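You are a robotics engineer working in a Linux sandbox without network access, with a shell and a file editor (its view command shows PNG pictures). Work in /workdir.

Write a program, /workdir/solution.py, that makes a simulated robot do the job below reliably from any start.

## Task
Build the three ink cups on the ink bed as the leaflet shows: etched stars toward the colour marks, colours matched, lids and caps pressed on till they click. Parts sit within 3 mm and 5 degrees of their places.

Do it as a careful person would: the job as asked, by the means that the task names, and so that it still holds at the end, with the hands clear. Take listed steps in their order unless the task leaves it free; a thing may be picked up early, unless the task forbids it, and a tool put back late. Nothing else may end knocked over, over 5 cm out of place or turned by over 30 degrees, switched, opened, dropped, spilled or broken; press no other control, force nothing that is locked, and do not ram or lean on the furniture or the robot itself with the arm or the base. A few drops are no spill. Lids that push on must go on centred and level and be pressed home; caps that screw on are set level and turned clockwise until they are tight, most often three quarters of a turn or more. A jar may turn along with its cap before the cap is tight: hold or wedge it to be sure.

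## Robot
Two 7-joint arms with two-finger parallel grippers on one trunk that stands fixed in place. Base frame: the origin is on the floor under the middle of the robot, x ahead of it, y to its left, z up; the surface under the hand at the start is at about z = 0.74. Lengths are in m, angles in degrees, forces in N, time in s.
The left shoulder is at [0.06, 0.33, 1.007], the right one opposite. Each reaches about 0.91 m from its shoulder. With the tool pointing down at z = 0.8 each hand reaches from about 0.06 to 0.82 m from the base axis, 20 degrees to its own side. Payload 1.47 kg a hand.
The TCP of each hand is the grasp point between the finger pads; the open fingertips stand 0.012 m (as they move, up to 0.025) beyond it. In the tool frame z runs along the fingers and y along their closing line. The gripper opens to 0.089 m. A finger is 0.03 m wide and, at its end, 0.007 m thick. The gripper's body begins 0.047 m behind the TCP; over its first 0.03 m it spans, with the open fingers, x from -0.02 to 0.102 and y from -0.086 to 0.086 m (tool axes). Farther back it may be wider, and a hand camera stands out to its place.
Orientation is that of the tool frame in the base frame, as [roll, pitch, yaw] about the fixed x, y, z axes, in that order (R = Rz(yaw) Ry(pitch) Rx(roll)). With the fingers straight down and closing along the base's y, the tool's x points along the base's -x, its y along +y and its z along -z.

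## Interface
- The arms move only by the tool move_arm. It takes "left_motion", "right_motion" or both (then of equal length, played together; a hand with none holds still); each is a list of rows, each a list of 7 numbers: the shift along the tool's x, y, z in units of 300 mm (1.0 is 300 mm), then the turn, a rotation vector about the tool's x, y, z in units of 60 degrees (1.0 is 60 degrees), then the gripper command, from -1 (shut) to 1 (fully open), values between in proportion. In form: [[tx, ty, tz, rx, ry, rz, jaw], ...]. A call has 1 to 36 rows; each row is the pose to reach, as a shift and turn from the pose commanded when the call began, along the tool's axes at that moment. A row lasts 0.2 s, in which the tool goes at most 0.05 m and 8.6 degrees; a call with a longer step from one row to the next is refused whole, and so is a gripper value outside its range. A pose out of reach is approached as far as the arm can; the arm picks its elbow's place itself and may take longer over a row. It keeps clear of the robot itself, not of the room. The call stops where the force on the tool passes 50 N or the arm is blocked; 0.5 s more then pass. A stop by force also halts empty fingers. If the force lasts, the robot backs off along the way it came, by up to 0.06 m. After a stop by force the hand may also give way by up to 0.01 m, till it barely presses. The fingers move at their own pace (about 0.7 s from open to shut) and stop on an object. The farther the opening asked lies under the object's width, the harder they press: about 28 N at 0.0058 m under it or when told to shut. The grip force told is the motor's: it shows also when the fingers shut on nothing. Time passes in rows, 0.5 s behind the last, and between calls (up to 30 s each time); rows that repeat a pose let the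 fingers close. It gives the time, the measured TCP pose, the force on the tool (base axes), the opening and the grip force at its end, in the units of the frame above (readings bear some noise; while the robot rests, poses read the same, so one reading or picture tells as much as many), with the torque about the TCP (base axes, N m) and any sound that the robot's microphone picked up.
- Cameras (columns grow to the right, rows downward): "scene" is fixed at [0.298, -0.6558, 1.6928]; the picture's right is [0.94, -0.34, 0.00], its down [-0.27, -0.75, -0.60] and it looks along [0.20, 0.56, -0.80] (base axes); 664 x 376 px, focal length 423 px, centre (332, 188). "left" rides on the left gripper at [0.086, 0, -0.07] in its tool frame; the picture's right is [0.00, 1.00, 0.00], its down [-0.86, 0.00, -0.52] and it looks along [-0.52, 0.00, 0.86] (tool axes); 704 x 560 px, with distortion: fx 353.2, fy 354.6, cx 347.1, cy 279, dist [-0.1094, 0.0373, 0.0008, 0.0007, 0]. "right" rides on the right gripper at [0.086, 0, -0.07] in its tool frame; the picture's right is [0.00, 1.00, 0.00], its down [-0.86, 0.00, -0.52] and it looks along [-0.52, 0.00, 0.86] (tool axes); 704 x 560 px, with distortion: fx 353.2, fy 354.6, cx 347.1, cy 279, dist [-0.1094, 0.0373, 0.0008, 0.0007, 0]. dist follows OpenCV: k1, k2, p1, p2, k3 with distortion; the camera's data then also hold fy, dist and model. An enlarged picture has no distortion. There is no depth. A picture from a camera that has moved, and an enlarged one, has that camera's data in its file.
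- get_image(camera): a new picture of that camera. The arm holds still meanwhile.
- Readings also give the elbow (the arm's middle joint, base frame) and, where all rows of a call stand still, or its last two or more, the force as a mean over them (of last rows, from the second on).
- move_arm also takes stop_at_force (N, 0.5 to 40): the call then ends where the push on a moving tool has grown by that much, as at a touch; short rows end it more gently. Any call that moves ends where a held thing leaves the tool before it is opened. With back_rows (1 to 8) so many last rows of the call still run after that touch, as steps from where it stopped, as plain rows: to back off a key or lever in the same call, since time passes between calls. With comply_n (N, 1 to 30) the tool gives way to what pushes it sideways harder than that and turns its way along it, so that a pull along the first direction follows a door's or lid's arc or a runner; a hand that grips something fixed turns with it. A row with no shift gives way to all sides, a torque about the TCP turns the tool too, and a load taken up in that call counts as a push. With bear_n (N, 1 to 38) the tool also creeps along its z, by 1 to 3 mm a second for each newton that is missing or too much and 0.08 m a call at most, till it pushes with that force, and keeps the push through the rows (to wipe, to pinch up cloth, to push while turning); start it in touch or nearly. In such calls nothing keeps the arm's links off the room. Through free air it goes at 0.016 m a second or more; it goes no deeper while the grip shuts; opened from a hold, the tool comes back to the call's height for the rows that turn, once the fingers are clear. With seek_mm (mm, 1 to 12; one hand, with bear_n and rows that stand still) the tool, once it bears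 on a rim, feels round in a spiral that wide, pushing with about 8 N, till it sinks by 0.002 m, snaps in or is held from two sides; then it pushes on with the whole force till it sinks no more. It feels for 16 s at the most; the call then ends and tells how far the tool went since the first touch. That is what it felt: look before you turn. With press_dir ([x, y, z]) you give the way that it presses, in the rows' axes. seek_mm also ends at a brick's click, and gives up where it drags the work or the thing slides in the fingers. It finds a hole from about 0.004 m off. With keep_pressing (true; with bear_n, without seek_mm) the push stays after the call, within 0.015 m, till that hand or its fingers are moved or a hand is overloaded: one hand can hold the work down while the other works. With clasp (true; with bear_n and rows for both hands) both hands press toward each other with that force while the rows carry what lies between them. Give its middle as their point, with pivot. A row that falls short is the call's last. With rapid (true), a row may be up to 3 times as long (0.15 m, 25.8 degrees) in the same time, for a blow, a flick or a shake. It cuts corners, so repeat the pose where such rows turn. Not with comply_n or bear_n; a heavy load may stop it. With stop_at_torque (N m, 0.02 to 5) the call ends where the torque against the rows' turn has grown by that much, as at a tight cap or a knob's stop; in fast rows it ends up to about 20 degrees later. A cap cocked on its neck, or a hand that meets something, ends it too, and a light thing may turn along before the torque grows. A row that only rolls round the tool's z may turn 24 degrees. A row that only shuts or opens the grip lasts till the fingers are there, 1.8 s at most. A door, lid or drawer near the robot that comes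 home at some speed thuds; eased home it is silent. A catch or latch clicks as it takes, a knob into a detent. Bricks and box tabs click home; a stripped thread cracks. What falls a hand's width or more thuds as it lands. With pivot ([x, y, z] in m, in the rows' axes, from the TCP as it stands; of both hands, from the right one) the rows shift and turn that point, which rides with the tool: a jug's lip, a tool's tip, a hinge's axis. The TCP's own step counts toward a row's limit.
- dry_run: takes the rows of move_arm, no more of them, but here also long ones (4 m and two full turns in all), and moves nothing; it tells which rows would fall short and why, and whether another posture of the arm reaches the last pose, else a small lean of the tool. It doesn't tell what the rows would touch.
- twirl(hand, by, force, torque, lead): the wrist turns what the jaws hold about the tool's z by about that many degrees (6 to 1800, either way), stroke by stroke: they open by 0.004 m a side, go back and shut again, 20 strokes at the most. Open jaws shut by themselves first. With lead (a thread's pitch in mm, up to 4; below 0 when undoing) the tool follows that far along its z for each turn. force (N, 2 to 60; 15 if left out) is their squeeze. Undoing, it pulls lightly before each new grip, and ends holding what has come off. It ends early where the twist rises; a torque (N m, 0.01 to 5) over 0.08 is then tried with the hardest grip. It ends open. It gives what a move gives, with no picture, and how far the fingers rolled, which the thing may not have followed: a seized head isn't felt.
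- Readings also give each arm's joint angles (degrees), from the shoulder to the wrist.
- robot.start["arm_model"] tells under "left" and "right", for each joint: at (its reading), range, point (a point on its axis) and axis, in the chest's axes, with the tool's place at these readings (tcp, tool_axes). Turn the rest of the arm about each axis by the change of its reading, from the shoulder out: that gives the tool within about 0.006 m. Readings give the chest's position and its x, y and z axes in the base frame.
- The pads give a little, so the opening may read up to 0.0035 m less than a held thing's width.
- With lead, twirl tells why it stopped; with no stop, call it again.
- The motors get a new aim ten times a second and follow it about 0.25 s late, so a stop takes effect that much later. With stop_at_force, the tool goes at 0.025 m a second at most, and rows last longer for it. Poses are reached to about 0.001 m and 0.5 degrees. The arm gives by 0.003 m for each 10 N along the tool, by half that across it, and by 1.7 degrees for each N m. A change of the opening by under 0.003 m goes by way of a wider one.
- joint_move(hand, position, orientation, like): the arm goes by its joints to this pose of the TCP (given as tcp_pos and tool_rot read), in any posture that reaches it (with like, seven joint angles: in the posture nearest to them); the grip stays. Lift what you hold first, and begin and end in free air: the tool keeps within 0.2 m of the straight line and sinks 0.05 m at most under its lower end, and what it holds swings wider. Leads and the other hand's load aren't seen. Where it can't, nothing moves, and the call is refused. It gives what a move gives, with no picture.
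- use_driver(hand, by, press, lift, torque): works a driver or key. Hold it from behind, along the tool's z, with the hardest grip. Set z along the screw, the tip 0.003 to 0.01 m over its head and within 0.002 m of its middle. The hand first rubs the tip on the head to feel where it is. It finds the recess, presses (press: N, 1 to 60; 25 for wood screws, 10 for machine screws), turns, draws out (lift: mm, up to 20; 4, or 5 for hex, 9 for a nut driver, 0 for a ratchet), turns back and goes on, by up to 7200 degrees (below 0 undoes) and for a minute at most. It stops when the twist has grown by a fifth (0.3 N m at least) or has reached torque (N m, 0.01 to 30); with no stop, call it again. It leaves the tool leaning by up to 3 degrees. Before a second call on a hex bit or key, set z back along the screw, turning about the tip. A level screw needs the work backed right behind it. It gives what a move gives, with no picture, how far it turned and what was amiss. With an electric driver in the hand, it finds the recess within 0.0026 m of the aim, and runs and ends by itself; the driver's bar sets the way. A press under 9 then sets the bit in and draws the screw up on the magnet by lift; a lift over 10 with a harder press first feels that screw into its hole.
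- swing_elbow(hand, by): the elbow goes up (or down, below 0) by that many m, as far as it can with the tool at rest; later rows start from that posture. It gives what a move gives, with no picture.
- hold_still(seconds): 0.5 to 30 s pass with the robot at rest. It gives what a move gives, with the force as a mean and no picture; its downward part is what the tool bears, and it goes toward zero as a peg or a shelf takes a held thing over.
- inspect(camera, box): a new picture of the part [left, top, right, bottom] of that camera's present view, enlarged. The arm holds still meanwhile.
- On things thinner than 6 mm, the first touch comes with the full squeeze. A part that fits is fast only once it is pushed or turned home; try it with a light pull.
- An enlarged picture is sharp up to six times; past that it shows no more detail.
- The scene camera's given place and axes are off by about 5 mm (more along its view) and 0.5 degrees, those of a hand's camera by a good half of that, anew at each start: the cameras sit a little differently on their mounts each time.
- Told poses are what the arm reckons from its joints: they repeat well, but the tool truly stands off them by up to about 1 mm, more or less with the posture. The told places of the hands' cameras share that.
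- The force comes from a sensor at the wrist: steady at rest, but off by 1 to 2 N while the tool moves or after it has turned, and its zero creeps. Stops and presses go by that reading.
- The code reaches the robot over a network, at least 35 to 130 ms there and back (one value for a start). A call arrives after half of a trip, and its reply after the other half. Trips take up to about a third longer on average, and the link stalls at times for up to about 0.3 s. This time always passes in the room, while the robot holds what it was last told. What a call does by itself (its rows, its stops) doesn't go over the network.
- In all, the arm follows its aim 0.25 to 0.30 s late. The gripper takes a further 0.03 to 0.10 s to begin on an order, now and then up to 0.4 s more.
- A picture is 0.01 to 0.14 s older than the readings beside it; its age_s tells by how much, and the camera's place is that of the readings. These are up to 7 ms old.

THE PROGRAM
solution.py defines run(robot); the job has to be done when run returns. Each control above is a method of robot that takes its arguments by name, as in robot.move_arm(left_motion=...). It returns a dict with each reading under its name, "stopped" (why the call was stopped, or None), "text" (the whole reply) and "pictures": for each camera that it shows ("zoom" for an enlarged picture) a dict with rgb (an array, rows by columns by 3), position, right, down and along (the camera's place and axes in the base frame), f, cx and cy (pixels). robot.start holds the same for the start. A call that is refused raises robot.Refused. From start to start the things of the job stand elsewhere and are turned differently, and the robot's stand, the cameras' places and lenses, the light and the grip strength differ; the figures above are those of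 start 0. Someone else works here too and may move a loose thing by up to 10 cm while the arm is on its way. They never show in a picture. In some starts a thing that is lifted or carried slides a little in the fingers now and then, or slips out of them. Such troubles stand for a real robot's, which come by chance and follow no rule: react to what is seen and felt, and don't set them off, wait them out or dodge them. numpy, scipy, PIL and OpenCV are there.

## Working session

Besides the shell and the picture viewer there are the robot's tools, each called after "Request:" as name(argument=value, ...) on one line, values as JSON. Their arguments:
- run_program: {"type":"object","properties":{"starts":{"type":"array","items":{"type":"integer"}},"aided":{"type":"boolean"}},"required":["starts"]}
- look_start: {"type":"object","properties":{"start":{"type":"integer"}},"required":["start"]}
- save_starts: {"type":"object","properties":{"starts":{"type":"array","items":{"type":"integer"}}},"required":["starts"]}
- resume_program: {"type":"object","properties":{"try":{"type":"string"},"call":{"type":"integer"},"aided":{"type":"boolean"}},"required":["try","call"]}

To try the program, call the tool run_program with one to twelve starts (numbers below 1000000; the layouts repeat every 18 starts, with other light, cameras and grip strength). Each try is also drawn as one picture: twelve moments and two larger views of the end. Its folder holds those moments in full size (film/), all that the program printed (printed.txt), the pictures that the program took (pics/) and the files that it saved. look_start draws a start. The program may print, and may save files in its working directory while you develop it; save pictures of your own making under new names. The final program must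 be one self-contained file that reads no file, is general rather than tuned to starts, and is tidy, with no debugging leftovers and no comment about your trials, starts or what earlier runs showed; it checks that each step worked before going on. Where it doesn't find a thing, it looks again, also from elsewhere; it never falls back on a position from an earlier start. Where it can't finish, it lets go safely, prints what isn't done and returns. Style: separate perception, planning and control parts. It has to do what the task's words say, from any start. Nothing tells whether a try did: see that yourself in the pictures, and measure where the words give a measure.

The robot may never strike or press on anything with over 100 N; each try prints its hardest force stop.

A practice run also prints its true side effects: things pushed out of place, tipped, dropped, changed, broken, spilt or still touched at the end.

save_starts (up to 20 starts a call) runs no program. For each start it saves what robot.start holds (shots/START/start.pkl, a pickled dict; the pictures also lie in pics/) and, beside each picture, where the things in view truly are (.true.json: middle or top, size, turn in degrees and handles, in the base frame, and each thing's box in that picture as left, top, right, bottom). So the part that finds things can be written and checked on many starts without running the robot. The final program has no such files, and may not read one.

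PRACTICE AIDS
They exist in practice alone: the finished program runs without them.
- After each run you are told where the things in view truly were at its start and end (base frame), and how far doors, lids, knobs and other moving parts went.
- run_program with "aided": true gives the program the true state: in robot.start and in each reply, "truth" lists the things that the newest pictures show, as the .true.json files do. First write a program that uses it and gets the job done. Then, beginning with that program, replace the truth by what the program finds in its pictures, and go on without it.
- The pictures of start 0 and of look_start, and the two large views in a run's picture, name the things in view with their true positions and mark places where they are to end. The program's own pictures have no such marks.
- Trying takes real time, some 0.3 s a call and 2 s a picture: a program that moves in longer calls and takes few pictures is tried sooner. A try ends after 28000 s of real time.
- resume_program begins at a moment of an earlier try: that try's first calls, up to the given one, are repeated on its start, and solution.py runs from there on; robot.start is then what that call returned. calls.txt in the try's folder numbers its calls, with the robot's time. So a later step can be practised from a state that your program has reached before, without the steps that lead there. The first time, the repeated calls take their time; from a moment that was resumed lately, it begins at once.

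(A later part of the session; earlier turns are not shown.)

```bash
cd /workdir; sed -n 380,730p src/b_perception.py
```

```text
        things = [thing for thing in things if locate(thing, sights, others, span)]
        if things:
            thing = max(things, key=lambda option: option.score)
            if looks_right(thing, sights):
                found.append(thing)
    return sorted(found, key=lambda thing: -thing.score)


def take_stock(wanted, sights, table, known):
    """Finds up to so many things of each wanted shape on the table, beside the known ones."""
    options = []
    for shape, count in wanted.items():
        alike = sum(thing.shape is shape for thing in known)
        options += candidates(shape, sights, table.z, count + alike + 4, table, known)
    found = []
    for option in sorted(options, key=lambda thing: -thing.score):
        apart = not any(thing.covers(option) or option.covers(thing) for thing in known + found)
        missing = sum(thing.shape is option.shape for thing in found) < wanted[option.shape]
        if option.score > CLEAR and apart and missing:
            found.append(option)
    return found


def unexplained(sight, things):
    """A picture without the edges that these things account for."""
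    rest = copy(sight)
    rest.field = sight.field.copy()
    for thing in things:
        for trace in traces_of(thing, [sight], things, share=0.01):
            _, pixels, normals, scale = trace.lay(thing.pose)
            along = normals[:, ::-1] * [1, -1] * 3.0 / scale[:, None]
            strokes = np.rint(np.stack([pixels - along, pixels + along], 1)).astype(np.int32)
            cv2.polylines(rest.field, strokes, False, (0, 0), 4)
    return rest


def blurred(sight):
    soft = copy(sight)
    soft.field = 1.6 * cv2.GaussianBlur(sight.field, (0, 0), 1.8)
    return soft


class Relief:
    """The heights of the table and of the things on it."""
    CELL = 3.0

    def __init__(self, table, things):
        self.corner = table.outline.min(0) - 400
        self.heights = np.full(((np.ptp(table.outline, axis=0) + 800) / self.CELL).astype(int), table.z, np.float32)
        for thing in things:
            low, high = self.cells(thing.corners.min(0)), self.cells(thing.corners.max(0)) + 1
            x, y = (self.corner[k] + self.CELL * np.arange(low[k], high[k]) for k in range(2))
            z = np.arange(table.z, min(thing.corners[:, 2].max(), table.z + 150) + 1, 1.5)
            inside = thing.distance(np.stack(np.meshgrid(x, y, z, indexing='ij'), -1)) < 0.8
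            window = np.s_[low[0]:high[0], low[1]:high[1]]
            self.heights[window] = np.maximum(self.heights[window], (inside * z).max(-1))

    def cells(self, points):
        return np.rint((points[..., :2] - self.corner) / self.CELL).astype(int)

    def landings(self, points, shifts):
        """By how much a thing with these points must be raised, at each level shift, to lie on top."""
        stride = np.array([self.heights.shape[1], 1])
        points = points[np.argsort(points[:, 2])]
        cells, first = np.unique(self.cells(points) @ stride, return_index=True)
        under = self.heights.take(np.rint(shifts[:, :2] / self.CELL).astype(int) @ stride[:, None] + cells, mode='clip')
        return (under - points[first, 2].astype(np.float32)).max(1)


def attitudes(thing, askew):
    """The axes that a fallen thing may have: lying on the table, or askew on something else."""
    shape = thing.shape
    if shape.is_round:
        tilts = range(0, 91 if shape is RING else 181, 12) if askew else REST_TILTS[shape]
        angles = [(yaw, tilt, 0) for tilt in tilts
                  for yaw in np.linspace(0, 360, 1 + int(shape.radius * 1.2 * np.sin(np.radians(tilt))), False)]
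    else:
        step = 400 / shape.radius
        yaws = yaw_of(thing.pose) + step * (np.arange(-7, 8) if askew else np.arange(-90 // step, 90 // step + 1))
        length, width = np.ptp(shape.corners, axis=0)[:2]
        tilts = product(*(np.arange(-2, 3) * min(1100 / size, 15) for size in (length, width))) if askew else [(0, 0)]
        angles = [(yaw, *tilt) for tilt in tilts for yaw in yaws]
    return Rotation.from_euler('ZYX', angles, degrees=True).as_matrix()


class Hunt:
    """The search in some pictures for a thing that may lie any way up."""
    TILE = 60.0

    def __init__(self, thing, sights, table, others, unseen):
        self.thing, self.table, self.others, self.whole_sights = thing, table, others, sights
        self.unseen = unseen            # things that may lie hidden under it
        self.sights = [unexplained(sight, others) for sight in sights]
        self.soft = [blurred(sight) for sight in self.sights]

    @cached_property
    def relief(self):
        return Relief(self.table, self.others + self.unseen)

    def leads(self, place, askew):
        """For each attitude the best place near this one, as a merit and a pose."""
        shape, level = self.thing.shape, grid(self.TILE, Relief.CELL)
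        place = np.r_[place[:2], self.table.z]
        sights = [sight for sight in self.soft if sight.shows(place + level[::25]).mean() > 0.3]
        sights = sorted(sights, key=lambda sight: np.linalg.norm(sight.camera[:3, 3] - place))[:3]
        for axes in attitudes(self.thing, askew) if sights else []:
            pose, shifts = pose_of(place) @ shape.resting(axes), level
            if askew:
                rise = self.relief.landings(carried(pose, shape.surface), level)
                near = cv2.dilate(rise.reshape(int(len(rise) ** 0.5), -1), None).ravel() > 1.5
                shifts = (level + rise[:, None] * UP)[near & (rise < 110)]
            traces = traces_of(Thing(shape, pose), sights, share=0.1) if len(shifts) else []
            if traces:
                merits = sum(trace.overlap(pose, shifts) - 0.15 * len(trace.edges) for trace in traces)
                yield merits.max(), pose_of(shifts[merits.argmax()]) @ pose

    def verdict(self, pose, sights):
        """The thing fitted from this pose, and its merit: how far the edges that show outweigh those that do not."""
        thing = replace(self.thing, pose=pose, lost=False)
        spin = 0.001 if thing.shape.is_round else 12
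        for reaches, hiding in (((3.5, 2.5, 1.7, 1.2), []), ((1.2, 1.0, 0.8), self.others)):
            traces = traces_of(thing, sights, hiding, share=0.35)
            if not traces:
                return 0.0, thing
            refine(thing, traces, thing.pose @ pose_of(thing.shape.height / 2 * UP), (6, 6, 6, 12, 12, spin), reaches)
        counts, views = [len(trace.edges) for trace in traces], [replace(thing) for _ in traces]
        for view, trace in zip(views, traces):
            refine(view, [trace], thing.pose, (0.3, 0.3, 0.3, 0.001, 0.001, 0.001), (0.8, 0.5, 0.4))
        thing.score = np.average([view.score for view in views], weights=counts)
        return self.is_possible(thing) * ((thing.score - CLEAR) * sum(counts) - 0.12 * len(thing.shape.edges)), thing

    def is_possible(self, thing):
        """Whether it rests on something, has the right colour and shows edges that no known thing accounts for."""
        points = carried(thing.pose, thing.shape.surface)
        below = min([points[:, 2].min() - self.table.z] + [other.distance(points).min() for other in self.others])
        rests = below < 4 or any(other.distance(points).min() < 4 for other in self.unseen)
        known = any(other.shape is thing.shape and np.linalg.norm(other.middle - thing.middle) < 8
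                    for other in self.others)
        own = [trace.match(thing.pose, 0.5)[3] for trace in traces_of(thing, self.sights, self.others)]
        return (below > -4 and rests and not known and bool(own) and np.hstack(own).mean() > 0.11
                and looks_right(thing, self.sights) and thing.colour == self.thing.colour)

    def verdicts(self, places, askew):
        """Those on the best leads near the places, and on the best of these when turned over."""
        leads = sorted((lead for place in places for lead in self.leads(place, askew)), key=lambda lead: -lead[0])
        tried = []
        for _, pose in leads:
            if len(tried) < 30 and sum(gap(pose, other) < self.thing.shape.radius + 10 for other in tried) < 8:
                tried.append(pose)
        verdicts = [self.verdict(pose, self.sights) for pose in tried]
        for (_, thing), axis in product(sorted(verdicts, key=lambda verdict: -verdict[0])[:3], np.eye(3)):
            middle = thing.pose @ pose_of(thing.shape.height / 2 * UP)
            verdicts.append(self.verdict(nudge(np.r_[0, 0, 0, 180 * axis], middle) @ thing.pose, self.sights))
        return verdicts

    def best(self, places, seats):
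        """The thing as it lies where it is thought to be, in one of the seats or near one of the places, or None."""
        verdicts = [self.verdict(pose, self.whole_sights) for pose in [self.thing.pose] + seats]
        for askew in (False, True):
            verdicts += self.verdicts(places, askew)
            merit, thing = max(verdicts, key=lambda verdict: verdict[0])
            if merit > 0 and thing.score > SURE:
                break
        return thing if merit > 0 else None


def fit_held(thing, sight, span, swing):
    """Fits a thing between the pads, where it can have slid and swung but not moved across."""
    frame = sight.tool @ pose_of((0, 0, 15))
    forward, _, along = frame[:3, :3].T
    turns = [nudge(np.r_[0, 0, 0, 0, angle, 0], frame)
             for angle in np.linspace(-swing, swing, 2 * int(swing * thing.shape.radius / 90) + 5)]
    shifts = grid(span, min(span / 10, 1.0), forward, along)
    traces = traces_of(thing, [sight])
    if traces:
        slide(thing, traces, shifts[np.abs(shifts @ along) < 16], turns, reluctance=12.0)
        traces = traces_of(thing, [sight])
    if traces:
        freedom = 1.0, 0.4, 0.5, 0.3, 1.5, 0.001 if thing.shape.is_round else 0.5
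        refine(thing, traces, frame, freedom, (1, 0.6, 0.4, 0.3, 0.3))
    return bool(traces) and thing.score > CLEAR


def twist_change(source, target):
    """The matrix that takes a twist from one frame's axes into another's."""
    relative = inverse(target) @ source
    turn, lever = relative[:3, :3], np.cross(np.eye(3), relative[:3, 3])
    return np.block([[turn, np.radians(lever @ turn)], [np.zeros((3, 3)), turn]])


@dataclass
class Touch:
    """A point of a hand, in the tool's frame, that touched the top of the bed at a told pose."""
    eye: Eye
    told_tool: np.ndarray
    point: np.ndarray

    @property
    def height(self):
        return self.eye.offset[2] + carried(self.told_tool, self.point + self.eye.shift)[2]


def calibrate(bed, sights, touches=(), reaches=(3, 2, 1.5, 1, 0.7, 0.5, 0.4, 0.4)):
    """Fits the bed's pose and the errors of cameras and arms to pictures of the bed from many sides, and to touches."""
    eyes = list({sight.eye: None for sight in sights})
    freedom = np.r_[50, 50, 10, 0.01, 0.01, 10, np.tile([1, 1, 1, 0.4, 0.4, 0.4, 0.7, 0.7, 0.7], len(eyes))]
    posture_error = np.diag(np.square([0.25, 0.25, 0.25, 0.05, 0.05, 0.05]))
    touch_weight = 1 / 0.25 ** 2
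    start = bed.pose
    state = np.hstack([np.zeros(6)] + [np.r_[eye.shift, twist_of(eye.swivel)[3:], eye.offset] for eye in eyes])
    for reach in reaches:
        weights, pull = np.diag(1 / freedom ** 2), -state / freedom ** 2
        for trace in traces_of(bed, sights):
            seen = Thing(BED, bed.pose)
            if reach > 1:
                slide(seen, [trace], grid(2 * reach, reach / 4))
            frame = pose_of(bed.pose[:3, 3])
            weight, push, _ = trace.evidence(seen.pose, frame, min(reach, 2.0))
            push = push + weight[:, :3] @ (seen.pose - bed.pose)[:3, 3]
            rows, first = np.eye(6, len(freedom)), 6 + 9 * eyes.index(trace.sight.eye)
            rows[:, first:first + 6] = -twist_change(trace.sight.tool, frame)
            rows[:3, first + 6:first + 9] = -np.eye(3)
            damping = np.linalg.inv(np.eye(6) + weight @ posture_error)
            weights, pull = weights + rows.T @ damping @ weight @ rows, pull + rows.T @ damping @ push
        for touch in touches:
            row, first = -np.eye(len(freedom))[2], 6 + 9 * eyes.index(touch.eye)
            row[first:first + 3], row[first + 8] = touch.told_tool[2, :3], 1
            weights = weights + touch_weight * np.outer(row, row)
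            pull = pull + touch_weight * row * (bed.pose[2, 3] - touch.height)
        state = state + np.linalg.solve(weights, pull)
        bed.pose = nudge(state[:6], pose_of(start[:3, 3])) @ start
        for eye, (shift, turn, offset) in zip(eyes, state[6:].reshape(-1, 3, 3)):
            eye.shift, eye.swivel, eye.offset = shift, pose_of(axes=turned(turn)), offset


def find_bed(sights):
    """The bed, tried at table heights ever farther from the usual one."""
    for z in TABLE_HEIGHT + BED_HEIGHT + np.array([0, 8, -8, 16, -16, 24, -24, 32, -32]):
        for bed in candidates(BED, sights, z, 3)[:1]:
            if bed.score > CLEAR:
                return replace(bed, built=True)
    return None


class World:
    """What is known of the table and of the things on it."""

    def __init__(self, bed, sights):
        self.bed, self.table = bed, find_table(sights, bed.pose[2, 3] - BED_HEIGHT)
        self.marks = mark_colours(bed, sights)
        self.things = [bed]
        self.seated = {(BED, None): bed}        # by shape and station
        self.stayed = set()                     # things that seemed to be gone and were not
        self.restock(sights)

    def seat_of(self, step):
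        return self.seated[step.base_key].pose @ upright(*step.place)

    def add_to_work(self, part, step):
        part.pose, part.built, part.lost = self.seat_of(step), True, False
        self.seated[step.key] = part

    def loose(self):
        return [thing for thing in self.things if not thing.built and thing.shape is not LEAFLET]

    def lost(self):
        """The things whose places are in doubt, the topmost first."""
        return sorted((thing for thing in self.things if thing.lost), key=lambda thing: -thing.middle[2])

    def parts_for(self, step):
        colour = self.marks[step.station] if step.shape in COLOURED else None
        return [part for part in self.loose() if part.shape is step.shape and part.colour == colour]

    def wanting(self):
        """How many things of each shape were never seen."""
        counts = {shape: count - sum(thing.shape is shape for thing in self.things) for shape, count in STOCK.items()}
        return {shape: count for shape, count in counts.items() if count > 0}

    def restock(self, sights):
        """Searches pictures for upright things that were never seen."""
        self.things += take_stock(self.wanting(), sights, self.table, self.things)

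    def others(self, thing):
        return [other for other in self.things if other is not thing and not other.lost]

    def sighting(self, thing, sights, span=4.0, swing=3.0, load=(), share=0.24):
        """A thing as the pictures show it near its place, with a low score if they do not; None out of view."""
        seen, rise = replace(thing), 0.3 if thing.built else 1.0
        return seen if locate(seen, sights, self.others(thing) + list(load), span, swing, share, rise) else None

    def seat_shown(self, step, sight, part):
        """A step's seat in one picture: as all that is built shows it, and then as its base does close by."""
        seat, base, hiding = Thing(step.shape, self.seat_of(step)), self.seated[step.base_key], self.others(part) + [part]
        traces = {thing: Trace(sight, thing, hiding).rebase(inverse(seat.pose) @ thing.pose)
                  for thing in self.seated.values()}
        whole, near = [trace for trace in traces.values() if len(trace.edges)], traces[base]
        if whole:
            slide(seat, whole, grid(3, 0.5))
            refine(seat, whole, seat.pose, (2, 2, 0.001, 0.001, 0.001, 0.3), (1.0, 0.6, 0.4))
        close = np.linalg.norm(near.edges[:, :2], axis=1) < step.shape.radius + 25
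        if close.sum() > 15:
            near.edges = near.edges[close]
            slide(seat, [near], grid(1.5, 0.5), reluctance=5.0)
            refine(seat, [near], seat.pose, (1, 1, 0.001, 0.001, 0.001, 0.001 if step.shape.is_round else 0.3),
                   (0.6, 0.4, 0.4))
        return seat.pose

    def drift(self, thing, sight, load):
        """How far a built thing stands aside of its place on the bed, as far as one picture shows both."""
        bed, seen = (self.sighting(one, [sight], 3.0, 0.5, [load], share=0.08) for one in (self.bed, thing))
        if bed is None or seen is None or min(bed.score, seen.score) < CLEAR:
            return np.zeros(3)
        return (seen.pose - bed.pose @ inverse(self.bed.pose) @ thing.pose)[:3, 3] * [1, 1, 0]

    def review(self, sights):
        """Notes which loose parts in view are gone from their places."""
        for thing in self.loose():
            if not thing.lost and thing not in self.stayed:
                seen = self.sighting(thing, sights, share=0.62)
                thing.lost = seen is not None and seen.score < CLEAR

    def open_seats(self, shape):
        """The poses of a part that has fallen into a seat of its kind, or onto the rim of one."""
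        steps = [step for stage in stages_left(self.seated) for step in stage
                 if step.shape is shape and step.base_key in self.seated]
        return [self.seat_of(step) @ upright(0, 0, rise, yaw)
                for step in steps for rise in (0, step.catch) for yaw in ([0] if shape.is_round else [0, 180])]

    def find(self, thing, sights, places):
        """Searches pictures for a lost part near some places; it may lie any way up, and on or under other things."""
        others, unseen = self.others(thing), [other for other in self.lost() if other is not thing]
        found = Hunt(thing, sights, self.table, others, unseen).best(places, self.open_seats(thing.shape))
        if found is None:
            if any(not other.built and other.distance(thing.corners).min() < 8 for other in others):
                thing.lost = False
                self.stayed.add(thing)
            return
        if found.shape is RING and slant_of(found.pose) > 90:       # it is the same either way up
            found.pose = found.pose @ pose_of(RING.height * UP, turned((180, 0, 0)))
        rest = replace(found, pose=found.at_rest(self.table.z))
        found = rest if np.linalg.norm(rest.corners - found.corners, axis=1).max() < 3.5 else found
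        if np.linalg.norm(found.middle - thing.middle) < 3:
            self.stayed.add(thing)
        thing.pose, thing.lost = found.pose, False

    def is_astray(self, thing):
        """Whether a loose part does not stand upright on the table."""
        return thing.pose[2, 3] > self.table.z + 3 or slant_of(thing.pose) > 3
```

```bash
cd /workdir; cat src/c_planning.py
```

```text
# ============================================================================
# Planning
# ============================================================================

PLAY = 12.0     # how much wider than a thing the fingers open round it


def lattice(corners, spacing):
    """Balls, as rows of a middle and a radius, that stand for a convex piece."""
    share = np.linspace(0, 1, int(np.ptp(corners, axis=0).max() / spacing) + 2)[:, None, None, None]
    points = (corners[:, None] * share + corners * (1 - share)).reshape(-1, 3)
    points = points[np.unique(np.rint(points / spacing), axis=0, return_index=True)[1]]
    points = np.vstack([points, corners])
    return np.c_[points, np.full(len(points), max(0.0, spacing - 6) / 3)]


@lru_cache(maxsize=None)
def hand_balls(opening):
    fingers = [lattice(piece, spacing) for piece, spacing in zip(finger_pieces(opening), (4, 4, 6, 6, 9, 9, 10, 10))]
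    return np.vstack(fingers + [lattice(block.corners(), 15) for block in HAND_BODY])


@lru_cache(maxsize=None)
def outermost_balls(width):
    """Those that can be the hand's lowest while it shuts on a thing of this width."""
    balls = np.vstack([hand_balls(round(width)), hand_balls(round(width + PLAY))])
    return balls[ConvexHull(balls[:, :3]).vertices]


@dataclass(eq=False)
class Grip:
    entry: np.ndarray           # the tool in the thing's frame as the fingers shut
    hold: np.ndarray            # and once the thing has lined up with the pads
    width: float
    cost: float
    sink: float = 0.0           # how much deeper the fingers feel for something to rest on
    spread: float = 3.0         # by how much more than the width the shut fingers may stand open

    @property
    def opening(self):
        return self.width + PLAY

    def is_shut_on_it(self, opening):
        return self.width - min(4.0, self.width / 3) < opening < self.width + self.spread


def pinch(place, width, azimuth, lean):
    """The tool pose whose pads take an upright line from this point upward."""
    sine = np.sin(np.radians(lean))
    rise = min(2.5, FINGER_HALF_WIDTH * abs(sine))
    forward = rise / sine - np.sign(sine) * FINGER_HALF_WIDTH if sine else 0.0
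    axes = attitude(azimuth, lean)
    return pose_of(place + rise * UP - axes @ (forward, 0, fingertip(width)), axes)


def rib_grips():
    """Grips on the frame's rib, right down on its sheet; one that comes in rolled tips the frame over to the pads."""
    grips = []
    for azimuth, lean, roll, y in product((-90, 90), (0, 10, 20, 30, 40), range(-36, 37, 6), range(-60, 61, 20)):
        hold = pinch(np.array([RIB_X, y, 5.0]), RIB_WIDTH, azimuth, lean)
        entry = nudge(np.r_[0, 0, 0, roll, 0, 0], upright(RIB_X, y, 13, azimuth)) @ hold
        lowest = carried(entry, np.vstack(finger_pieces(RIB_WIDTH + PLAY)[:2]))[:, 2].min()
        deeper = pose_of((0, 0, (2.0 - lowest) / entry[2, 2]))
        cost = (lean / 25) ** 2 + (roll / 18) ** 2 + (y / 35) ** 2
        grips.append(Grip(entry @ deeper, hold @ deeper, RIB_WIDTH, cost, sink=3.0, spread=9.0))
    return grips


@lru_cache(maxsize=None)
def grips_of(shape):
    """The grips with which a thing can be fitted into its seat."""
    if shape is FRAME:
        return rib_grips()
    width = GRIP_WIDTHS[shape]
    heights = {PLATE: [2.5], RING: [2.5, 5], BARREL: [22], CORE: [39.5, 42.5], LID: [3], CAP: [2.5]}[shape]
    ways = [(0, 0)] if shape.is_round else product((0, 180), (0, -12, 12))
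    grips = []
    for (azimuth, x), z, lean in product(ways, heights, (-15, 0, 10, 20, 28, 35, 42, 50, 57)):
        pose = pinch(np.array([x, 0, z]), width, azimuth, lean)
        grips.append(Grip(pose, pose, width, (lean / 20) ** 2 + (x / 10) ** 2 + (z - heights[0]) / 10 + (lean < 0)))
    return grips


@lru_cache(maxsize=None)
def all_grips_of(shape):
    """Those, and grips from all round on a thing's flanks for when it does not stand upright."""
    flanks = [(2 * radius, line(low * UP, high * UP, 0.5)[:, :3], 0) for radius, low, high in shape.walls]
    if shape is PLATE:
        flanks = [(GRIP_WIDTHS[PLATE], line((-40, 0, 5), (40, 0, 5), 0.5)[:, :3], azimuth) for azimuth in (0, 180)]
    grips = list(grips_of(shape))
    ways = product(flanks, (0.15, 0.5, 0.85), range(-180, 180, 10), (-11, 0, 11), (3, 7, 13))
    for (width, flank, azimuth), share, lean, across, depth in ways:
        axes, anchor, tip = attitude(azimuth, lean), flank[int(share * len(flank))], fingertip(width)
        pose = pose_of(anchor - axes @ (across, 0, tip - depth), axes)
        x, _, z = carried(inverse(pose), flank).T
        held = flank[(np.abs(x) < FINGER_HALF_WIDTH) & (z < tip)]
        fingers = np.vstack([hand_balls(round(width + play)) for play in (3, PLAY)])
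        if len(held) >= 10 and (shape.distance(carried(pose, fingers[:, :3])) - fingers[:, 3]).min() > 0.8:
            lever = np.linalg.norm(held.mean(0) - shape.height / 2 * UP)
            grips.append(Grip(pose, pose, width, 1.0 + 40 / len(held) + 3 / depth + (lever / 18) ** 2))
    return grips


class Reach:
    """Which tool poses one arm can take."""
    TO_WRIST, WRIST_OFFSET = 247.0, 76.0
    SHORTEST, EASY, LONGEST = 215.0, 615.0, 640.0      # from the shoulder to the wrist's joint
    TWIST = 170.0                                      # of the azimuth against the arm's heading

    def __init__(self, shoulder):
        self.shoulder = shoulder
        self.parking = np.array([shoulder[0] + 290, shoulder[1] * 1.3, 1000, 0, 10, 0])

    def wrist(self, poses):
        along = poses[..., :3, 2]
        behind = poses[..., :3, 3] - self.TO_WRIST * along
        aside = self.shoulder - behind
        aside = aside - along * (aside * along).sum(-1, keepdims=True)
        return behind + self.WRIST_OFFSET * aside / np.linalg.norm(aside, axis=-1, keepdims=True)

    def stretch(self, poses):
        return np.linalg.norm(self.wrist(poses) - self.shoulder, axis=-1)

    def heading(self, places):
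        way = places[..., :3] - self.shoulder
        return np.degrees(np.arctan2(way[..., 1], way[..., 0]))

    def distance(self, place):
        return np.linalg.norm((place[:3] - self.shoulder)[:2])

    def cost(self, poses):
        """How awkward it is to work at these poses and just above them; infinite out of reach."""
        stretch = np.maximum(self.stretch(poses), self.stretch(pose_of(40 * UP) @ poses))
        azimuth = np.degrees(np.arctan2(poses[..., 0, 1], -poses[..., 1, 1]))
        twist = np.abs(wrapped(azimuth - self.heading(poses[..., 3])))
        cost = (np.maximum(stretch - self.EASY, 0) / 18) ** 2 + (np.maximum(300 - stretch, 0) / 70) ** 2
        possible = (stretch > self.SHORTEST) & (stretch < self.LONGEST) & (twist < self.TWIST)
        return np.where(possible, cost + (twist / 170) ** 2, np.inf)

    def stance(self, pose):
        return stance_of(pose, self.heading(pose[:3, 3]))

    def nearer(self, stance, by):
        way = (self.shoulder - stance[:3]) * [1, 1, 0]
        return shifted(stance, by * way / np.linalg.norm(way))

    def drawn_in(self, stance):
        """The stance, moved level toward the shoulder as far as it must be."""
        for _ in range(8):
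            excess = self.stretch(tool_pose(stance)) - self.LONGEST
            if excess < 0.1:
                break
            stance = self.nearer(stance, excess)
        return stance


def arm_balls(reach, pose, opening, load=None):
    """Balls that stand for the hand, for the forearm and for what the hand holds at this pose."""
    balls = hand_balls(round(opening))
    if load is not None:
        points = carried(load.pose, load.shape.surface)
        balls = np.vstack([balls, np.c_[points, np.zeros(len(points))]])
    wrist = reach.wrist(pose)
    forearm = wrist + np.linspace(0, 0.4, 6)[:, None] * (reach.shoulder - wrist)
    return np.vstack([np.c_[carried(pose, balls[:, :3]), balls[:, 3]], np.c_[forearm, np.full(6, 60.0)]])


def clearances(balls, things, table):
    """The balls' distances from the table and from each thing that is near them."""
    lowest = balls[:, 2] - balls[:, 3]
    gaps = [lowest.min() - table.z]
    for thing in things:
        corners = thing.corners
        near = (balls[:, :3] + balls[:, 3:] > corners.min(0) - 30) & (balls[:, :3] - balls[:, 3:] < corners.max(0) + 30)
        near = balls[near.all(1)]
        if len(near):
            gaps.append((thing.distance(near[:, :3]) - near[:, 3]).min())
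    return np.array(gaps)


SPINS = np.array([upright(0, 0, 0, yaw) for yaw in range(0, 360, 10)])


def spins_of(shape, pose):
    """The poses that are all the same to a thing of this shape; the first has its y axis level."""
    return pose @ upright(0, 0, 0, bearing(pose[2])) @ SPINS if shape.is_round else pose[None]


class Site:
    """The ways in which the hands can take a thing that has one of these poses, or set it down so.

    The cost of the tool's lean is 1 at the angle given as steep. A thing may be let go from as high as
    the drop, where the hand would else touch the table. Coming things count as if they were there.
    """

    def __init__(self, planner, thing, poses, grips, taking=False, steep=np.inf, drop=0.0, costs=0.0, coming=()):
        self.planner, self.thing, self.pose, self.grips, self.coming = planner, thing, poses[0], grips, list(coming)
        self.poses = poses @ np.array([grip.entry if taking else grip.hold for grip in grips])[:, None]
        widths, lift = np.array([grip.width for grip in grips]), np.zeros(self.poses.shape[:2])
        for width in set(widths):
            balls, heights = outermost_balls(width), self.poses[widths == width, :, 2]
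            lowest = (heights[..., :3] @ balls[:, :3].T - balls[:, 3]).min(-1) + heights[..., 3]
            lift[widths == width] = np.maximum(planner.world.table.z + 1.2 - lowest, 0)
        self.poses[..., 2, 3] += lift
        roll, lean = np.degrees(np.arccos(np.clip(-self.poses[..., 2, 1:3], -1, 1))).transpose(2, 0, 1) - [[[90]], [[0]]]
        ease = np.where((lift <= drop + 0.5) & (np.abs(roll) < 40) & (lean < 85),
                        costs + lift / 3 + (roll / 25) ** 2 + (lean / steep) ** 2, np.inf)
        self.costs = {hand: ease + reach.cost(self.poses) for hand, reach in planner.reaches.items()}
        self.bounds = {hand: costs.min(1) for hand, costs in self.costs.items()}
        self.grip_costs = np.array([grip.cost for grip in grips])
        self.stands = {}

    def stand(self, hand, index):
        """The cost and the tool pose of the best way with this hand and grip."""
        if (hand, index) not in self.stands:
            best, costs = (np.inf, None), self.costs[hand][index]
            others = self.planner.obstacles(hand, self.thing) + self.coming
            for spin in np.argsort(costs)[:len(SPINS)]:
                if costs[spin] >= best[0]:
                    break
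                pose = self.poses[index, spin]
                cost = costs[spin] + self.planner.crowding(hand, pose, self.grips[index], others)
                best = (cost, pose) if cost < best[0] else best
            self.stands[hand, index] = best
        return self.stands[hand, index]

    def least_cost(self):
        least = np.inf
        for bound, hand, index in ranked({hand: self.grip_costs + self.bounds[hand] for hand in self.bounds}):
            if bound < least:
                least = min(least, self.grip_costs[index] + self.stand(hand, index)[0])
        return least


class InHand:
    """Stands for the site of a thing that a hand holds already."""

    def __init__(self, hand, thing, grip):
        self.thing, self.pose, self.grips = thing, thing.pose, [grip]
        self.bounds, self.grip_costs = {hand: np.zeros(1)}, np.zeros(1)

    def stand(self, hand, index):
        return 0.0, None


def ranked(bounds):
    return sorted((bound, hand, index) for hand in bounds for index, bound in enumerate(bounds[hand]) if bound < np.inf)


@dataclass(eq=False)
class Carry:
    """One hand takes a thing at one tool pose and sets it down at another."""
    cost: float
    thing: Thing
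    hand: str
    grip: Grip
    pick: np.ndarray
    put: np.ndarray
    step: Step = None           # the step that it does; without one the thing is left on the table

    @property
    def goal(self):
        """The thing as it is let go."""
        return replace(self.thing, pose=self.put @ inverse(self.grip.hold))


class Planner:
    """Chooses what to carry next, and the hands, grips, stops on the table and routes for it."""
    STOP_COST = 4.0
    ELBOW_ROOM = 300.0          # between a working hand and a parked one
    HIGH = 940.0                # where a hand can swing about freely

    def __init__(self, reaches, world):
        self.reaches, self.world = reaches, world
        self.failed = []        # hands and tool poses at which something went wrong

    # Room

    def obstacles(self, hand, *without):
        parked = [Thing(PARKED_HAND, upright(*reach.parking[:3]))
                  for other, reach in self.reaches.items() if other != hand]
        return [thing for thing in self.world.things if thing not in without] + parked

    def crowding(self, hand, pose, grip, others):
        """The cost of how close the opened hand comes to things; infinite if it would touch one."""
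        if any(other.shape is PARKED_HAND and gap(other.pose, pose) < self.ELBOW_ROOM for other in others):
            return np.inf
        gaps = clearances(arm_balls(self.reaches[hand], pose, grip.opening), others, self.world.table)
        repeats = sum(other == hand and np.abs(twist_of(inverse(pose) @ old)).max() < 15 for other, old in self.failed)
        return (np.maximum(9 - gaps[1:], 0) ** 2).sum() / 25 + 2.0 * repeats if gaps.min() > 1.0 else np.inf

    def can_stand(self, hand, stance, opening, thing=None):
        pose, reach = tool_pose(stance), self.reaches[hand]
        gaps = clearances(arm_balls(reach, pose, opening), self.obstacles(hand, thing), self.world.table)
        return gaps[0] > -2 and gaps[1:].min(initial=0) > -0.8 and reach.stretch(pose) < reach.LONGEST + 4

    def spare_room(self, hand, stance, opening, load=None):
        """How much farther from everything the hand and its load are than they must be on their way."""
        balls = arm_balls(self.reaches[hand], tool_pose(stance), opening, load)
        berth = 18 if load is None else 11 + load.shape.radius / 10
        return clearances(balls, self.obstacles(hand), self.world.table).min() - berth

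    def free_spots(self, thing, apart=25):
        """Poses on the table at which a thing would lie so far apart from all others."""
        shape, table = thing.shape, self.world.table
        places = grid(520, 40) + (560, self.world.bed.pose[1, 3], table.z)
        places = places[(table.margin(places) > 110) & (places[:, 0] > 370) & (places[:, 0] < 770)]
        outline = np.vstack([shape.outline[::3, :3], shape.skin[::3]]) * [1, 1, 0]
        spots = []
        for yaw in [0] if shape.is_round else range(0, 360, 30):
            points = places[:, None] + outline @ turned(yaw * UP).T
            room = np.min([other.plan_distance(points).min(1) for other in self.world.things if other is not thing], 0)
            spots += [upright(*place, yaw) for place in places[(room > apart) & (table.margin(points).min(1) > 90)]]
        return spots

    # Carries

    def site(self, thing, pose, **options):
        return Site(self, thing, spins_of(thing.shape, pose), grips_of(thing.shape), **options)

    @staticmethod
    def bounds(source, target):
        """For each hand and grip, a cost that a carry between two sites cannot undercut."""
        own = source.grip_costs + gap(source.pose, target.pose) / 600
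        return {hand: own + source.bounds[hand] + target.bounds[hand] for hand in source.bounds}

    def carry(self, source, target, limit=np.inf):
        """The cheapest carry between two sites, if one costs less than the limit."""
        best = None
        for cost, hand, index in ranked(self.bounds(source, target)):
            for site in source, target:
                cost += site.stand(hand, index)[0] - site.bounds[hand][index] if cost < limit else 0
            if cost < limit:
                limit, best = cost, Carry(cost, source.thing, hand, source.grips[index],
                                          source.stand(hand, index)[1], target.stand(hand, index)[1])
        return best

    def carry_by_stop(self, source, target, limit=np.inf, coming=()):
        """The first of two carries by way of a stop on the table, if they cost less than the limit."""
        stops, best = [], None
        for spot in self.free_spots(source.thing):
            down, up = self.site(source.thing, spot), self.site(source.thing, spot, taking=True, coming=coming)
            legs = [min(map(np.min, self.bounds(*leg).values())) for leg in ((source, down), (up, target))]
            stops.append((sum(legs) + self.STOP_COST, down, up))
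        for rank, (bound, down, up) in enumerate(sorted(stops, key=lambda stop: stop[0])[:60]):
            if bound >= limit or best and rank > 12:
                break
            first = self.carry(source, down, limit - self.STOP_COST)
            second = first and self.carry(up, target, limit - self.STOP_COST - first.cost)
            if second:
                limit = first.cost + second.cost + self.STOP_COST
                best = replace(first, cost=limit)
        return best

    def fitting(self, step):
        """The first carry on the cheapest way by which a part gets to a step's seat."""
        seat, parts, best = self.world.seat_of(step), self.world.parts_for(step), None
        sites = [(self.site(part, part.pose, taking=True), self.site(part, seat, steep=18))
                 for part in [part for part in parts if self.world.is_astray(part)] or parts]
        for source, target in sites:
            best = self.carry(source, target, best.cost if best else np.inf) or best
        best = best and replace(best, step=step)
        for least, source, target in sorted(((source.least_cost(), source, target) for source, target in sites),
                                            key=lambda option: option[0]):
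            if least + target.least_cost() + self.STOP_COST + 0.5 < (best.cost if best else np.inf):
                best = self.carry_by_stop(source, target, best.cost if best else np.inf) or best
        return best

    def making_way(self, stages):
        """A carry that takes a part out of a nook that the stages to come would make, if there is such a part."""
        seats, coming = {key: thing.pose for key, thing in self.world.seated.items()}, []
        for step in (step for stage in stages for step in stage):
            seats[step.key] = seats[step.base_key] @ upright(*step.place)
            coming.append(Thing(step.shape, seats[step.key]))
        for part in self.world.loose():
            if part.shape is not stages[0][0].shape and self.world.bed.plan_distance(part.middle) < 160:
                now, later = (self.site(part, part.pose, taking=True, coming=things) for things in ((), coming))
                if later.least_cost() > now.least_cost() + self.STOP_COST:
                    carry = self.carry_by_stop(now, self.site(part, seats[part.shape, 1], steep=18), coming=coming)
                    if carry is not None:
                        return carry
        return None

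    def landing(self, source, spot, tilt):
        """The site from which a thing that is let go comes to rest on a spot at this tilt."""
        shape, spins = source.thing.shape, SPINS if source.thing.shape.is_round else SPINS[:1]
        shares, leeway = np.array([0, -0.5, 0.5, -1, 1]), STEADY_TILTS[shape]
        tilts = leeway * shares
        if tilt:
            headings = [reach.heading(spot[:3, 3]) for reach in self.reaches.values()]
            spins = [upright(0, 0, 0, heading + side) for heading in headings for side in (-90, 90)]
            tilts, shares = np.r_[tilt + 16 * shares, -tilt + 16 * shares], np.tile(shares, 2)
        poses = np.array([spot @ spin @ shape.resting(turned((0, angle, 0))) for spin in spins for angle in tilts])
        return Site(self, source.thing, poses, source.grips, steep=45, drop=10, costs=np.tile(4 * shares ** 2, len(spins)))

    def ways_down(self, source, tilt):
        """Carries that leave a thing on the table at this tilt, not far off, the cheapest first."""
        def remoteness(spot):
            return gap(spot, source.pose) / 2 + min(abs(self.reaches[hand].distance(spot[:3, 3]) - 500)
                                                    for hand in source.bounds)

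        for apart, choice in ((60, np.s_[:10]), (25, np.s_[:120:4])):
            spots = sorted(self.free_spots(source.thing, apart), key=remoteness)[choice]
            carries = [self.carry(source, self.landing(source, spot, tilt)) for spot in spots]
            if any(carries):
                break
        return sorted(filter(None, carries), key=lambda carry: carry.cost)

    def righting(self, thing, pose, stops):
        """The first carry of a way that leaves a thing upright on the table, after so many stops in other attitudes."""
        source = Site(self, thing, spins_of(thing.shape, pose), all_grips_of(thing.shape), taking=True, steep=45)
        grips = [grip for grip, *bounds in zip(source.grips, *source.bounds.values()) if min(bounds) < np.inf]
        if not grips or source.least_cost() == np.inf:
            return None
        source = Site(self, thing, spins_of(thing.shape, pose), grips, taking=True, steep=45)
        tilts = [tilt for tilt in REST_TILTS[thing.shape][1:] if tilt < slant_of(pose) + 45] if stops else [0]
        for carry in (carry for tilt in tilts for carry in self.ways_down(source, tilt)[:2]):
            if not stops or self.righting(thing, carry.goal.at_rest(self.world.table.z), stops - 1):
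                return carry
        return None

    def tidying(self, things):
        """The first carry that helps to stand one of the things upright on a free spot."""
        carries = (self.righting(thing, thing.pose, stops) for thing in things for stops in range(3))
        return next(filter(None, carries), None)

    def way_out(self, hand, thing, grip):
        """A carry by which a hand sets what it holds down on the table, upright if it can."""
        source = InHand(hand, thing, grip)
        return next((carry for tilt in REST_TILTS[thing.shape] for carry in self.ways_down(source, tilt)), None)

    def huddle(self, parts):
        """The loose things close to those of the parts that no hand can take as it must, and then these parts."""
        parts = [part for part in parts if self.site(part, part.pose, taking=True).least_cost() == np.inf]
        return [other for other in self.world.loose()
                if any(other is not part and other.distance(part.corners).min() < 60 for part in parts)] + parts

    def next_step(self, stage):
        """The row is filled from the end that is farther from the parts."""
        offsets = [part.middle[1] - self.world.bed.pose[1, 3] for step in stage for part in self.world.parts_for(step)]
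        middle = [step for step in stage if step.station == 1 and len(stage) < 3]
        return (middle or stage)[-1 if sum(offsets) > 0 else 0]

    def next_carry(self, stages):
        """What to do next: stand fallen parts up, make way, fit a part, or else clear the room round one."""
        world, step = self.world, self.next_step(stages[0])
        fallen = [part for part in world.loose() if world.is_astray(part) and part.shape is not FRAME]
        carry = self.tidying(sorted(fallen, key=lambda part: -part.middle[2]))
        if carry is None and step.shape is not PLATE:
            carry = self.making_way(stages)
        return carry or self.fitting(step) or self.tidying(self.huddle(world.parts_for(step)))

    # Routes

    def lookout(self, hand, stance, opening, load=None):
        """A stance over a working one, from which the hand's camera sees the work past what it holds."""
        azimuth, lean = np.radians(stance[3:5])
        back = 0 if load is None else -60 * np.tan(max(lean, 0)) * np.array([np.cos(azimuth), np.sin(azimuth), 0])
        return self.first_clear(hand, shifted(stance, back + 85 * UP), opening, load)

    def first_clear(self, hand, stance, opening, load=None):
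        """The lowest stance in reach, from this one upward, that keeps its distance from everything."""
        for _ in range(40):
            option = self.reaches[hand].drawn_in(stance)
            room = self.spare_room(hand, option, opening, load)
            if room >= 0 or stance[2] > self.HIGH + 200:
                break
            stance = shifted(stance, np.clip(1 - room, 5, 25) * UP)
        return option

    def entry(self, hand, goal):
        """A high stance on the way from the parking place to a goal."""
        reach, stance = self.reaches[hand], np.r_[goal[:2], max(goal[2], self.HIGH), goal[3:5], 0]
        return self.first_clear(hand, reach.nearer(stance, max(reach.distance(stance) - 620, 0)), FULL_OPENING)

    def ways(self, hand, start, goal):
        """Level ways between two stances: straight, bent to either side, and by a place with room to turn."""
        reach, middle = self.reaches[hand], (start + goal) / 2
        aside = turned((bearing(goal - start) + 90) * UP)[:, 0]
        yield [start, goal]
        for offset in (-60, 60, -130, 130):
            yield [start, shifted(middle, offset * aside), goal]
        for depth in (120, 240):
            hub = reach.nearer(middle, min(depth, reach.distance(middle) - 380))[:3]
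            yield [start, np.r_[hub, start[3:]], np.r_[hub, goal[3:]], goal]

    def route(self, hand, start, goal, opening, load=None):
        """Stances that lead from the start over what is between to the goal; a load is carried low and gently."""
        reach, table = self.reaches[hand], self.world.table
        level, stride = (max(start[2], goal[2]), 40) if load is None else (min(start[2], goal[2]), 25)
        least, best = np.inf, None
        for way in self.ways(hand, *(np.r_[end[:2], level, end[3:]] for end in (start, goal))):
            stances = between(way, stride, 8)
            cost = len(stances) + sum(max(90 - table.margin(stance), 0) / 10 + max(330 - reach.distance(stance), 0) / 10
                                      for stance in stances if load is not None)
            heights = []
            for stance in stances:
                if cost < least:
                    heights.append(self.first_clear(hand, stance, opening, load)[2])
                    cost += (heights[-1] - level) / 12 if heights[-1] < self.HIGH + 200 else np.inf
            if cost < least:
                heights = np.max([np.r_[heights[:1], heights[:-1]], heights, np.r_[heights[1:], heights[-1:]]], 0)
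                least, best = cost, [np.r_[stance[:2], z, stance[3:]] for stance, z in zip(stances, heights)]
        return best and [reach.drawn_in(stance) for stance in between([start, *best, goal], stride, 8)[1:] or [goal]]


def between(stances, length, angle):
    """The stances, with others between them so that no step is longer than this."""
    path = [stances[0]]
    for start, end in zip(stances, stances[1:]):
        change = end - start
        count = int(np.ceil(max(np.linalg.norm(change[:3]) / length, np.abs(change[3:]).sum() / angle) - 1e-6))
        path += [start + change * (k + 1) / count for k in range(count)]
    return path


def stance_to_hold(load, pose, like):
    """The stance at which a held thing has a pose; a round one may be turned so as to keep the azimuth."""
    stance = stance_of(pose @ inverse(load.pose), like[3])
    if load.shape.is_round:
        turn = nudge(np.r_[0, 0, 0, 0, 0, like[3] - stance[3]], pose_of(pose[:3, 3]))
        stance = stance_of(turn @ pose @ inverse(load.pose), like[3])
    return stance


def approach_to(pick, thing, grip):
    """The stance just over a thing from which the open fingers come down along its sides."""
    pose = tool_pose(pick)
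    across = (pose @ inverse(grip.entry) @ grip.hold)[:3, 1]
    rise = thing.corners[:, 2].max() - carried(pose, np.vstack(finger_pieces(grip.width)[:2]))[:, 2].min()
    return shifted(pick, min(rise + 12, 90) * (UP - across * across[2]))


def viewpoint(point, azimuth, lean, distance):
    """The stance at which a point lies in the middle of the hand's picture."""
    return np.r_[point - attitude(azimuth, lean) @ (CAMERA_PLACE + distance * CAMERA_ALONG), azimuth, lean, 0]
```

```bash
cd /workdir; cat dev/hooks.py; cat dev/drops.py; cat dev/v.py; cat dev/t32.py
```

```text
# ---- practice hooks ----
import pickle, time, traceback, builtins
np.set_printoptions(suppress=True, linewidth=220, precision=1)
_LOG = open('log.txt', 'w', buffering=1); _S = {'clock': 0.0, 'n': 0, 'pic': 0, 't0': time.time(), 'truth': None}
def _log(*a): builtins.print('%6.1f %4.0fs c%d' % (_S['clock'], time.time() - _S['t0'], _S['n']), *a, file=_LOG)
def print(*a): _log('PRINT', *a); builtins.print('[%.0f c%d]' % (_S['clock'], _S['n']), *a)
class _Robot:
    def __init__(s, r): s.r = r; s.start = r.start; s.Refused = r.Refused
    def __getattr__(s, name):
        f = getattr(s.r, name)
        def call(**k):
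            try: rep = f(**k)
            except s.Refused as e: _S['refused'] = str(e)[:200]; raise
            _S['n'] += 1; _S['rep'] = rep; _S['clock'] = rep.get('clock', _S['clock']); return rep
        return call
def _wrap(cls, name, before=None, after=None):
    f = getattr(cls, name) if cls else globals()[name]
    def g(*a, **k):
        c = before(*a, **k) if before else None
        r = f(*a, **k)
        if after: after(r, c, *a, **k)
        return r
    if cls: setattr(cls, name, g)
    else: globals()[name] = g
_send = Arm.send
_NAME={'plate':'etched plate','frame':'cup frame','ring':'doctor ring','barrel':'cup barrel','core':'magnet core','lid':'cup lid','cap':'filler cap','bed':'ink bed'}
def _send2(arm, path, **o):
    t = _S['clock']; had = arm.load
    try: return _send(arm, path, **o)
    finally:
        rep = _S['rep']; h = arm.hand
        extra = [l[:230] for l in rep['text'].split('\n') if not l.startswith(('left_', 'right_', 'chest', 'clock', 'truth')) and 'as much as was asked' not in l and 'joints allow' not in l]
        tr = ''
        if rep.get('truth') is not None:
          try:
            for tt in [arm.held] if arm.load else []:
                oo = [x for x in rep['truth'] if x['name'] == _NAME[tt.shape.name] and np.linalg.norm(1000 * np.array(x['centre']) - tt.middle) < 25]
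                if oo: tr = 'err %s tilt %s' % ((tt.middle - 1000 * np.array(oo[0]['centre'])) @ turned(arm.stance[3] * UP), oo[0].get('tilt'))
            if had and not arm.load: tr = str([(x['centre'], x.get('tilt')) for x in rep['truth'] if x['name'] == _NAME[had.shape.name]])
          except Exception as ee: tr = 'hookerr %r' % ee
        if had and not arm.load: tr = 'SLIP %s %s' % (had.shape.name, tr)
        _log('   ', h[0], len(path), {k: v for k, v in o.items() if k != 'press_dir'} or '', arm.stance, 'dev', (arm.told - path[-1])[:3], 'w%.1f' % arm.width, 'F', np.array(rep[h + '_contact_force']), 'q', np.round(rep[h + '_joint angles']).astype(int), 'e%.0f' % (1000 * rep[h + '_elbow'][2]), 'dt%.1f' % (_S['clock'] - t), 'STOP' if rep['stopped'] else '', extra or '', tr)
Arm.send = _send2
def _pic(r, c, arm):
    _S['pic'] += 1; B = _S['builder']; w = B.world
    d = dict(r, hand=arm.hand, width=arm.width, eye=dict(arm.eye.__dict__), load=arm.load and (arm.load.shape.name, arm.load.pose), truth=_S['rep'].get('truth'), call=_S['n'],
             things=w and [(t.shape.name, t.pose, t.colour, t.built, t.lost) for t in w.things], table=w and (w.table.z, w.table.outline))
    d['rgb'] = cv2.imencode('.png', r['rgb'])[1]
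    pickle.dump(d, open('p%03d.pkl' % _S['pic'], 'wb')); _log('    picture', _S['pic'])
_wrap(Arm, 'picture', after=_pic)
def _tw(p): return twist_of(p)
_wrap(Builder, 'take', before=lambda b, c: _log('  take', c.thing, c.thing.pose[:3, 3], c.hand, 'cost %.1f' % c.cost, 'pick', b.arms[c.hand].reach.stance(c.pick), 'put', b.arms[c.hand].reach.stance(c.put), c.step or 'REST', 'slant %.0f -> %.0f' % (slant_of(c.thing.pose), slant_of(c.goal.pose)), 'w%.0f' % c.grip.width))
_wrap(Builder, 'insert', before=lambda b, arm, st, put, lee: (_log('  insert', put), _S['clock'])[1], after=lambda r, c, b, arm, st, put, lee: _log('  INSERTED', st.shape.name, r, 'off', arm.stance - put, 'lean %.0f' % put[4], _S.pop('felt', ''), 'dt %.1f' % (_S['clock'] - c)))
_wrap(Builder, 'survey', after=lambda r, c, b: [_log('bed', _tw(b.world.bed.pose), b.world.marks, [(str(t), t.pose[:2, 3].round().tolist(), round(float(t.score), 2)) for t in b.world.things])] + [_log(a.hand, 'mount', _tw(a.eye.swivel @ a.eye.mount @ inverse(a.eye.told_mount)), 'shift', a.eye.shift, 'offset', a.eye.offset) for a in b.arms.values()])
_wrap(None, 'fit_held', before=lambda t, s, *a: t.pose, after=lambda r, c, t, s, *a: _log('  held', t, r, '%.2f' % t.score, _tw(inverse(s.tool @ pose_of((0, 0, 15))) @ t.pose @ inverse(c) @ s.tool @ pose_of((0, 0, 15)))))
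def _sg(r, c, w, t, *a, **k):
    if k.get('share', 0) < 0.5 or r and r.score < CLEAR + 0.05: _log('  seen' if 'share' not in k else '  review', t, t.pose[:3, 3], r and '%.2f' % r.score, r and _tw(inverse(t.pose) @ r.pose)[5].round(1), r and (r.pose - t.pose)[:2, 3])
_wrap(World, 'sighting', after=_sg)
_wrap(None, 'take_stock', after=lambda r, c, wanted, *a: _log('  stock', {k.name: v for k, v in wanted.items()}, [(str(t), t.pose[:2, 3].round().tolist(), round(float(t.score), 2)) for t in r if len(r) < 8]))
_wrap(World, 'drift', after=lambda r, c, w, t, *a: _log('  DRIFT', r, [p for p, _ in _truth('lid') if abs(p[1] - t.pose[1, 3]) < 9]))
_wrap(World, 'seat_shown', after=lambda r, c, w, st, *a: _log('  seat', _tw(inverse(w.seat_of(st)) @ r)))
_wrap(Arm, 'swing', before=lambda arm, st: (np.round(arm.joints).astype(int), _S['clock']), after=lambda r, c, arm, st: _log('    SWING', arm.hand[0], r, st, 'dev', arm.stance - st, c[0], 'q', np.round(arm.joints).astype(int), 'dt%.1f' % (_S['clock'] - c[1]), '' if r else _S.get('refused')))
_wrap(Step, 'is_felt_home', after=lambda r, c, st, t, h, lee: _S.update(felt=(round(float(t), 1), round(float(h), 1))))
_wrap(Step, 'is_done_by', after=lambda r, c, st, part, seat, lee: gap(part.pose, seat) < 20 and _log('  SITS', part, r, _tw(inverse(seat) @ part.pose), 'score %.2f' % part.score, lee))
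def _truth(name): return [(np.round(1000 * np.array(x['centre'])).astype(int).tolist(), x.get('tilt')) for x in _S['rep'].get('truth') or [] if x['name'] == _NAME[name]]
_wrap(World, 'find', before=lambda w, t, *a: (t.middle, time.time()), after=lambda r, c, w, t, *a: _log('  FIND', t, 'from', c[0], 'LOST' if t.lost else 'at %s slant %.0f score %.2f' % (t.middle, slant_of(t.pose), _S['hunt'].score), '%.0fs' % (time.time() - c[1]), _truth(t.shape.name)))
_wrap(Hunt, 'best', after=lambda r, c, *a: _S.update(hunt=r))
_wrap(Planner, 'next_carry', before=lambda *a: time.time(), after=lambda r, c, *a: _log('PLAN %.1fs' % (time.time() - c)))
_wrap(Builder, 'touch_bed', after=lambda r, c, b, arm: _log('  TOUCH', [round(float(t.height - b.world.bed.pose[2, 3]), 2) for t in r]))
_wrap(Builder, '__init__', before=lambda b, r: _S.update(builder=b))
_run = run
def run(robot):
    try: _run(_Robot(robot))
    except Exception: _log(traceback.format_exc()); raise
    _log('END')


# ---- practice: forced drops ----
_rng = np.random.default_rng(int(time.time() * 1000) % 100000); _D = {'left': 6, 'fresh': False}
def _fresh(r, c, b, carry): _D['fresh'] = _D['left'] > 0 and _rng.random() < {PLATE: 0.05, FRAME: 0.5, RING: 0.12}.get(carry.thing.shape, 0.3)
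_wrap(Builder, 'take', after=_fresh)
_send3 = Arm.send
def _send4(arm, path, **o):
    if _D['fresh'] and arm.load is not None and len(path) > 5 and not o:
        _D['fresh'] = False; _D['left'] -= 1
        k = int(_rng.integers(3, min(len(path), 24))); start = arm.aim; path = path[:k + 1] + [path[min(k + 1, len(path) - 1)]] * 5
        rows = [[*(twist_of(inverse(tool_pose(start)) @ tool_pose(s)) / np.repeat((300, 60), 3)).tolist(), float(2 * (arm.width + 7) / FULL_OPENING - 1) if k - 1 <= i <= k + 2 else -1.0] for i, s in enumerate(path)]
        reply = arm.robot.move_arm(**{f'{arm.hand}_motion': rows}); arm.aim = path[-1]; arm.note(reply); arm.aim = arm.told
        _log('    FORCED', arm.stance, k, reply['stopped'])
        return _send3(arm, [arm.aim] * 4)
    return _send3(arm, path, **o)
Arm.send = _send4
# v.py run n1 n2 ... : draws the logged pictures with the models
from lib import *
ims=[]
sc=float(sys.argv[2])
for n in sys.argv[3:]:
    s,load,things,d=P(sys.argv[1],int(n))
    if load: fit_held(load,s,6,9)
    all_=[t for t in things if not t.lost]+([load] if load else [])
    im=draw(s,all_,sc,all_); cv2.putText(im,n,(5,20),0,0.7,(0,255,255),2); ims.append(im)
mont(ims,2 if len(ims)>1 else 1,ims[0].shape[1],'/tmp/m.png')
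# t32.py run first last : redo a near search on logged pictures
from lib import *
np.set_printoptions(suppress=True,precision=1,linewidth=200)
def world_at(run,n):
    s,load,things,d=P(run,n); w=World.__new__(World); w.table=Table(*d['table']); w.things=things; w.bed=things[0]; w.stayed=set(); w.marks=['red','blue','yellow']
    w.seated={(BED,None):w.bed}
    for stage in STAGES:
        for st in stage:
            if st.base_key in w.seated:
                for t in things:
                    if t.built and t.shape is st.shape and gap(t.pose,w.seat_of(st))<5: w.seated[st.key]=t
    return w,d
if __name__=='__main__':
    run,a,b=sys.argv[1],int(sys.argv[2]),int(sys.argv[3])
    w,d=world_at(run,b); sights=[P(run,n)[0] for n in range(a,b+1)]
    w.review(sights); best=Hunt.best
    def hb(h,*a):
        r=best(h,*a); print('   score',r and round(r.score,2)); return r
    Hunt.best=hb
    for t in w.lost():
        t0=time.time(); w.find(t,sights,t.middle+grid(2*Hunt.TILE,2*Hunt.TILE)); print(run,t,'lost' if t.lost else (t.middle,round(slant_of(t.pose))),'%.0fs'%(time.time()-t0))
```

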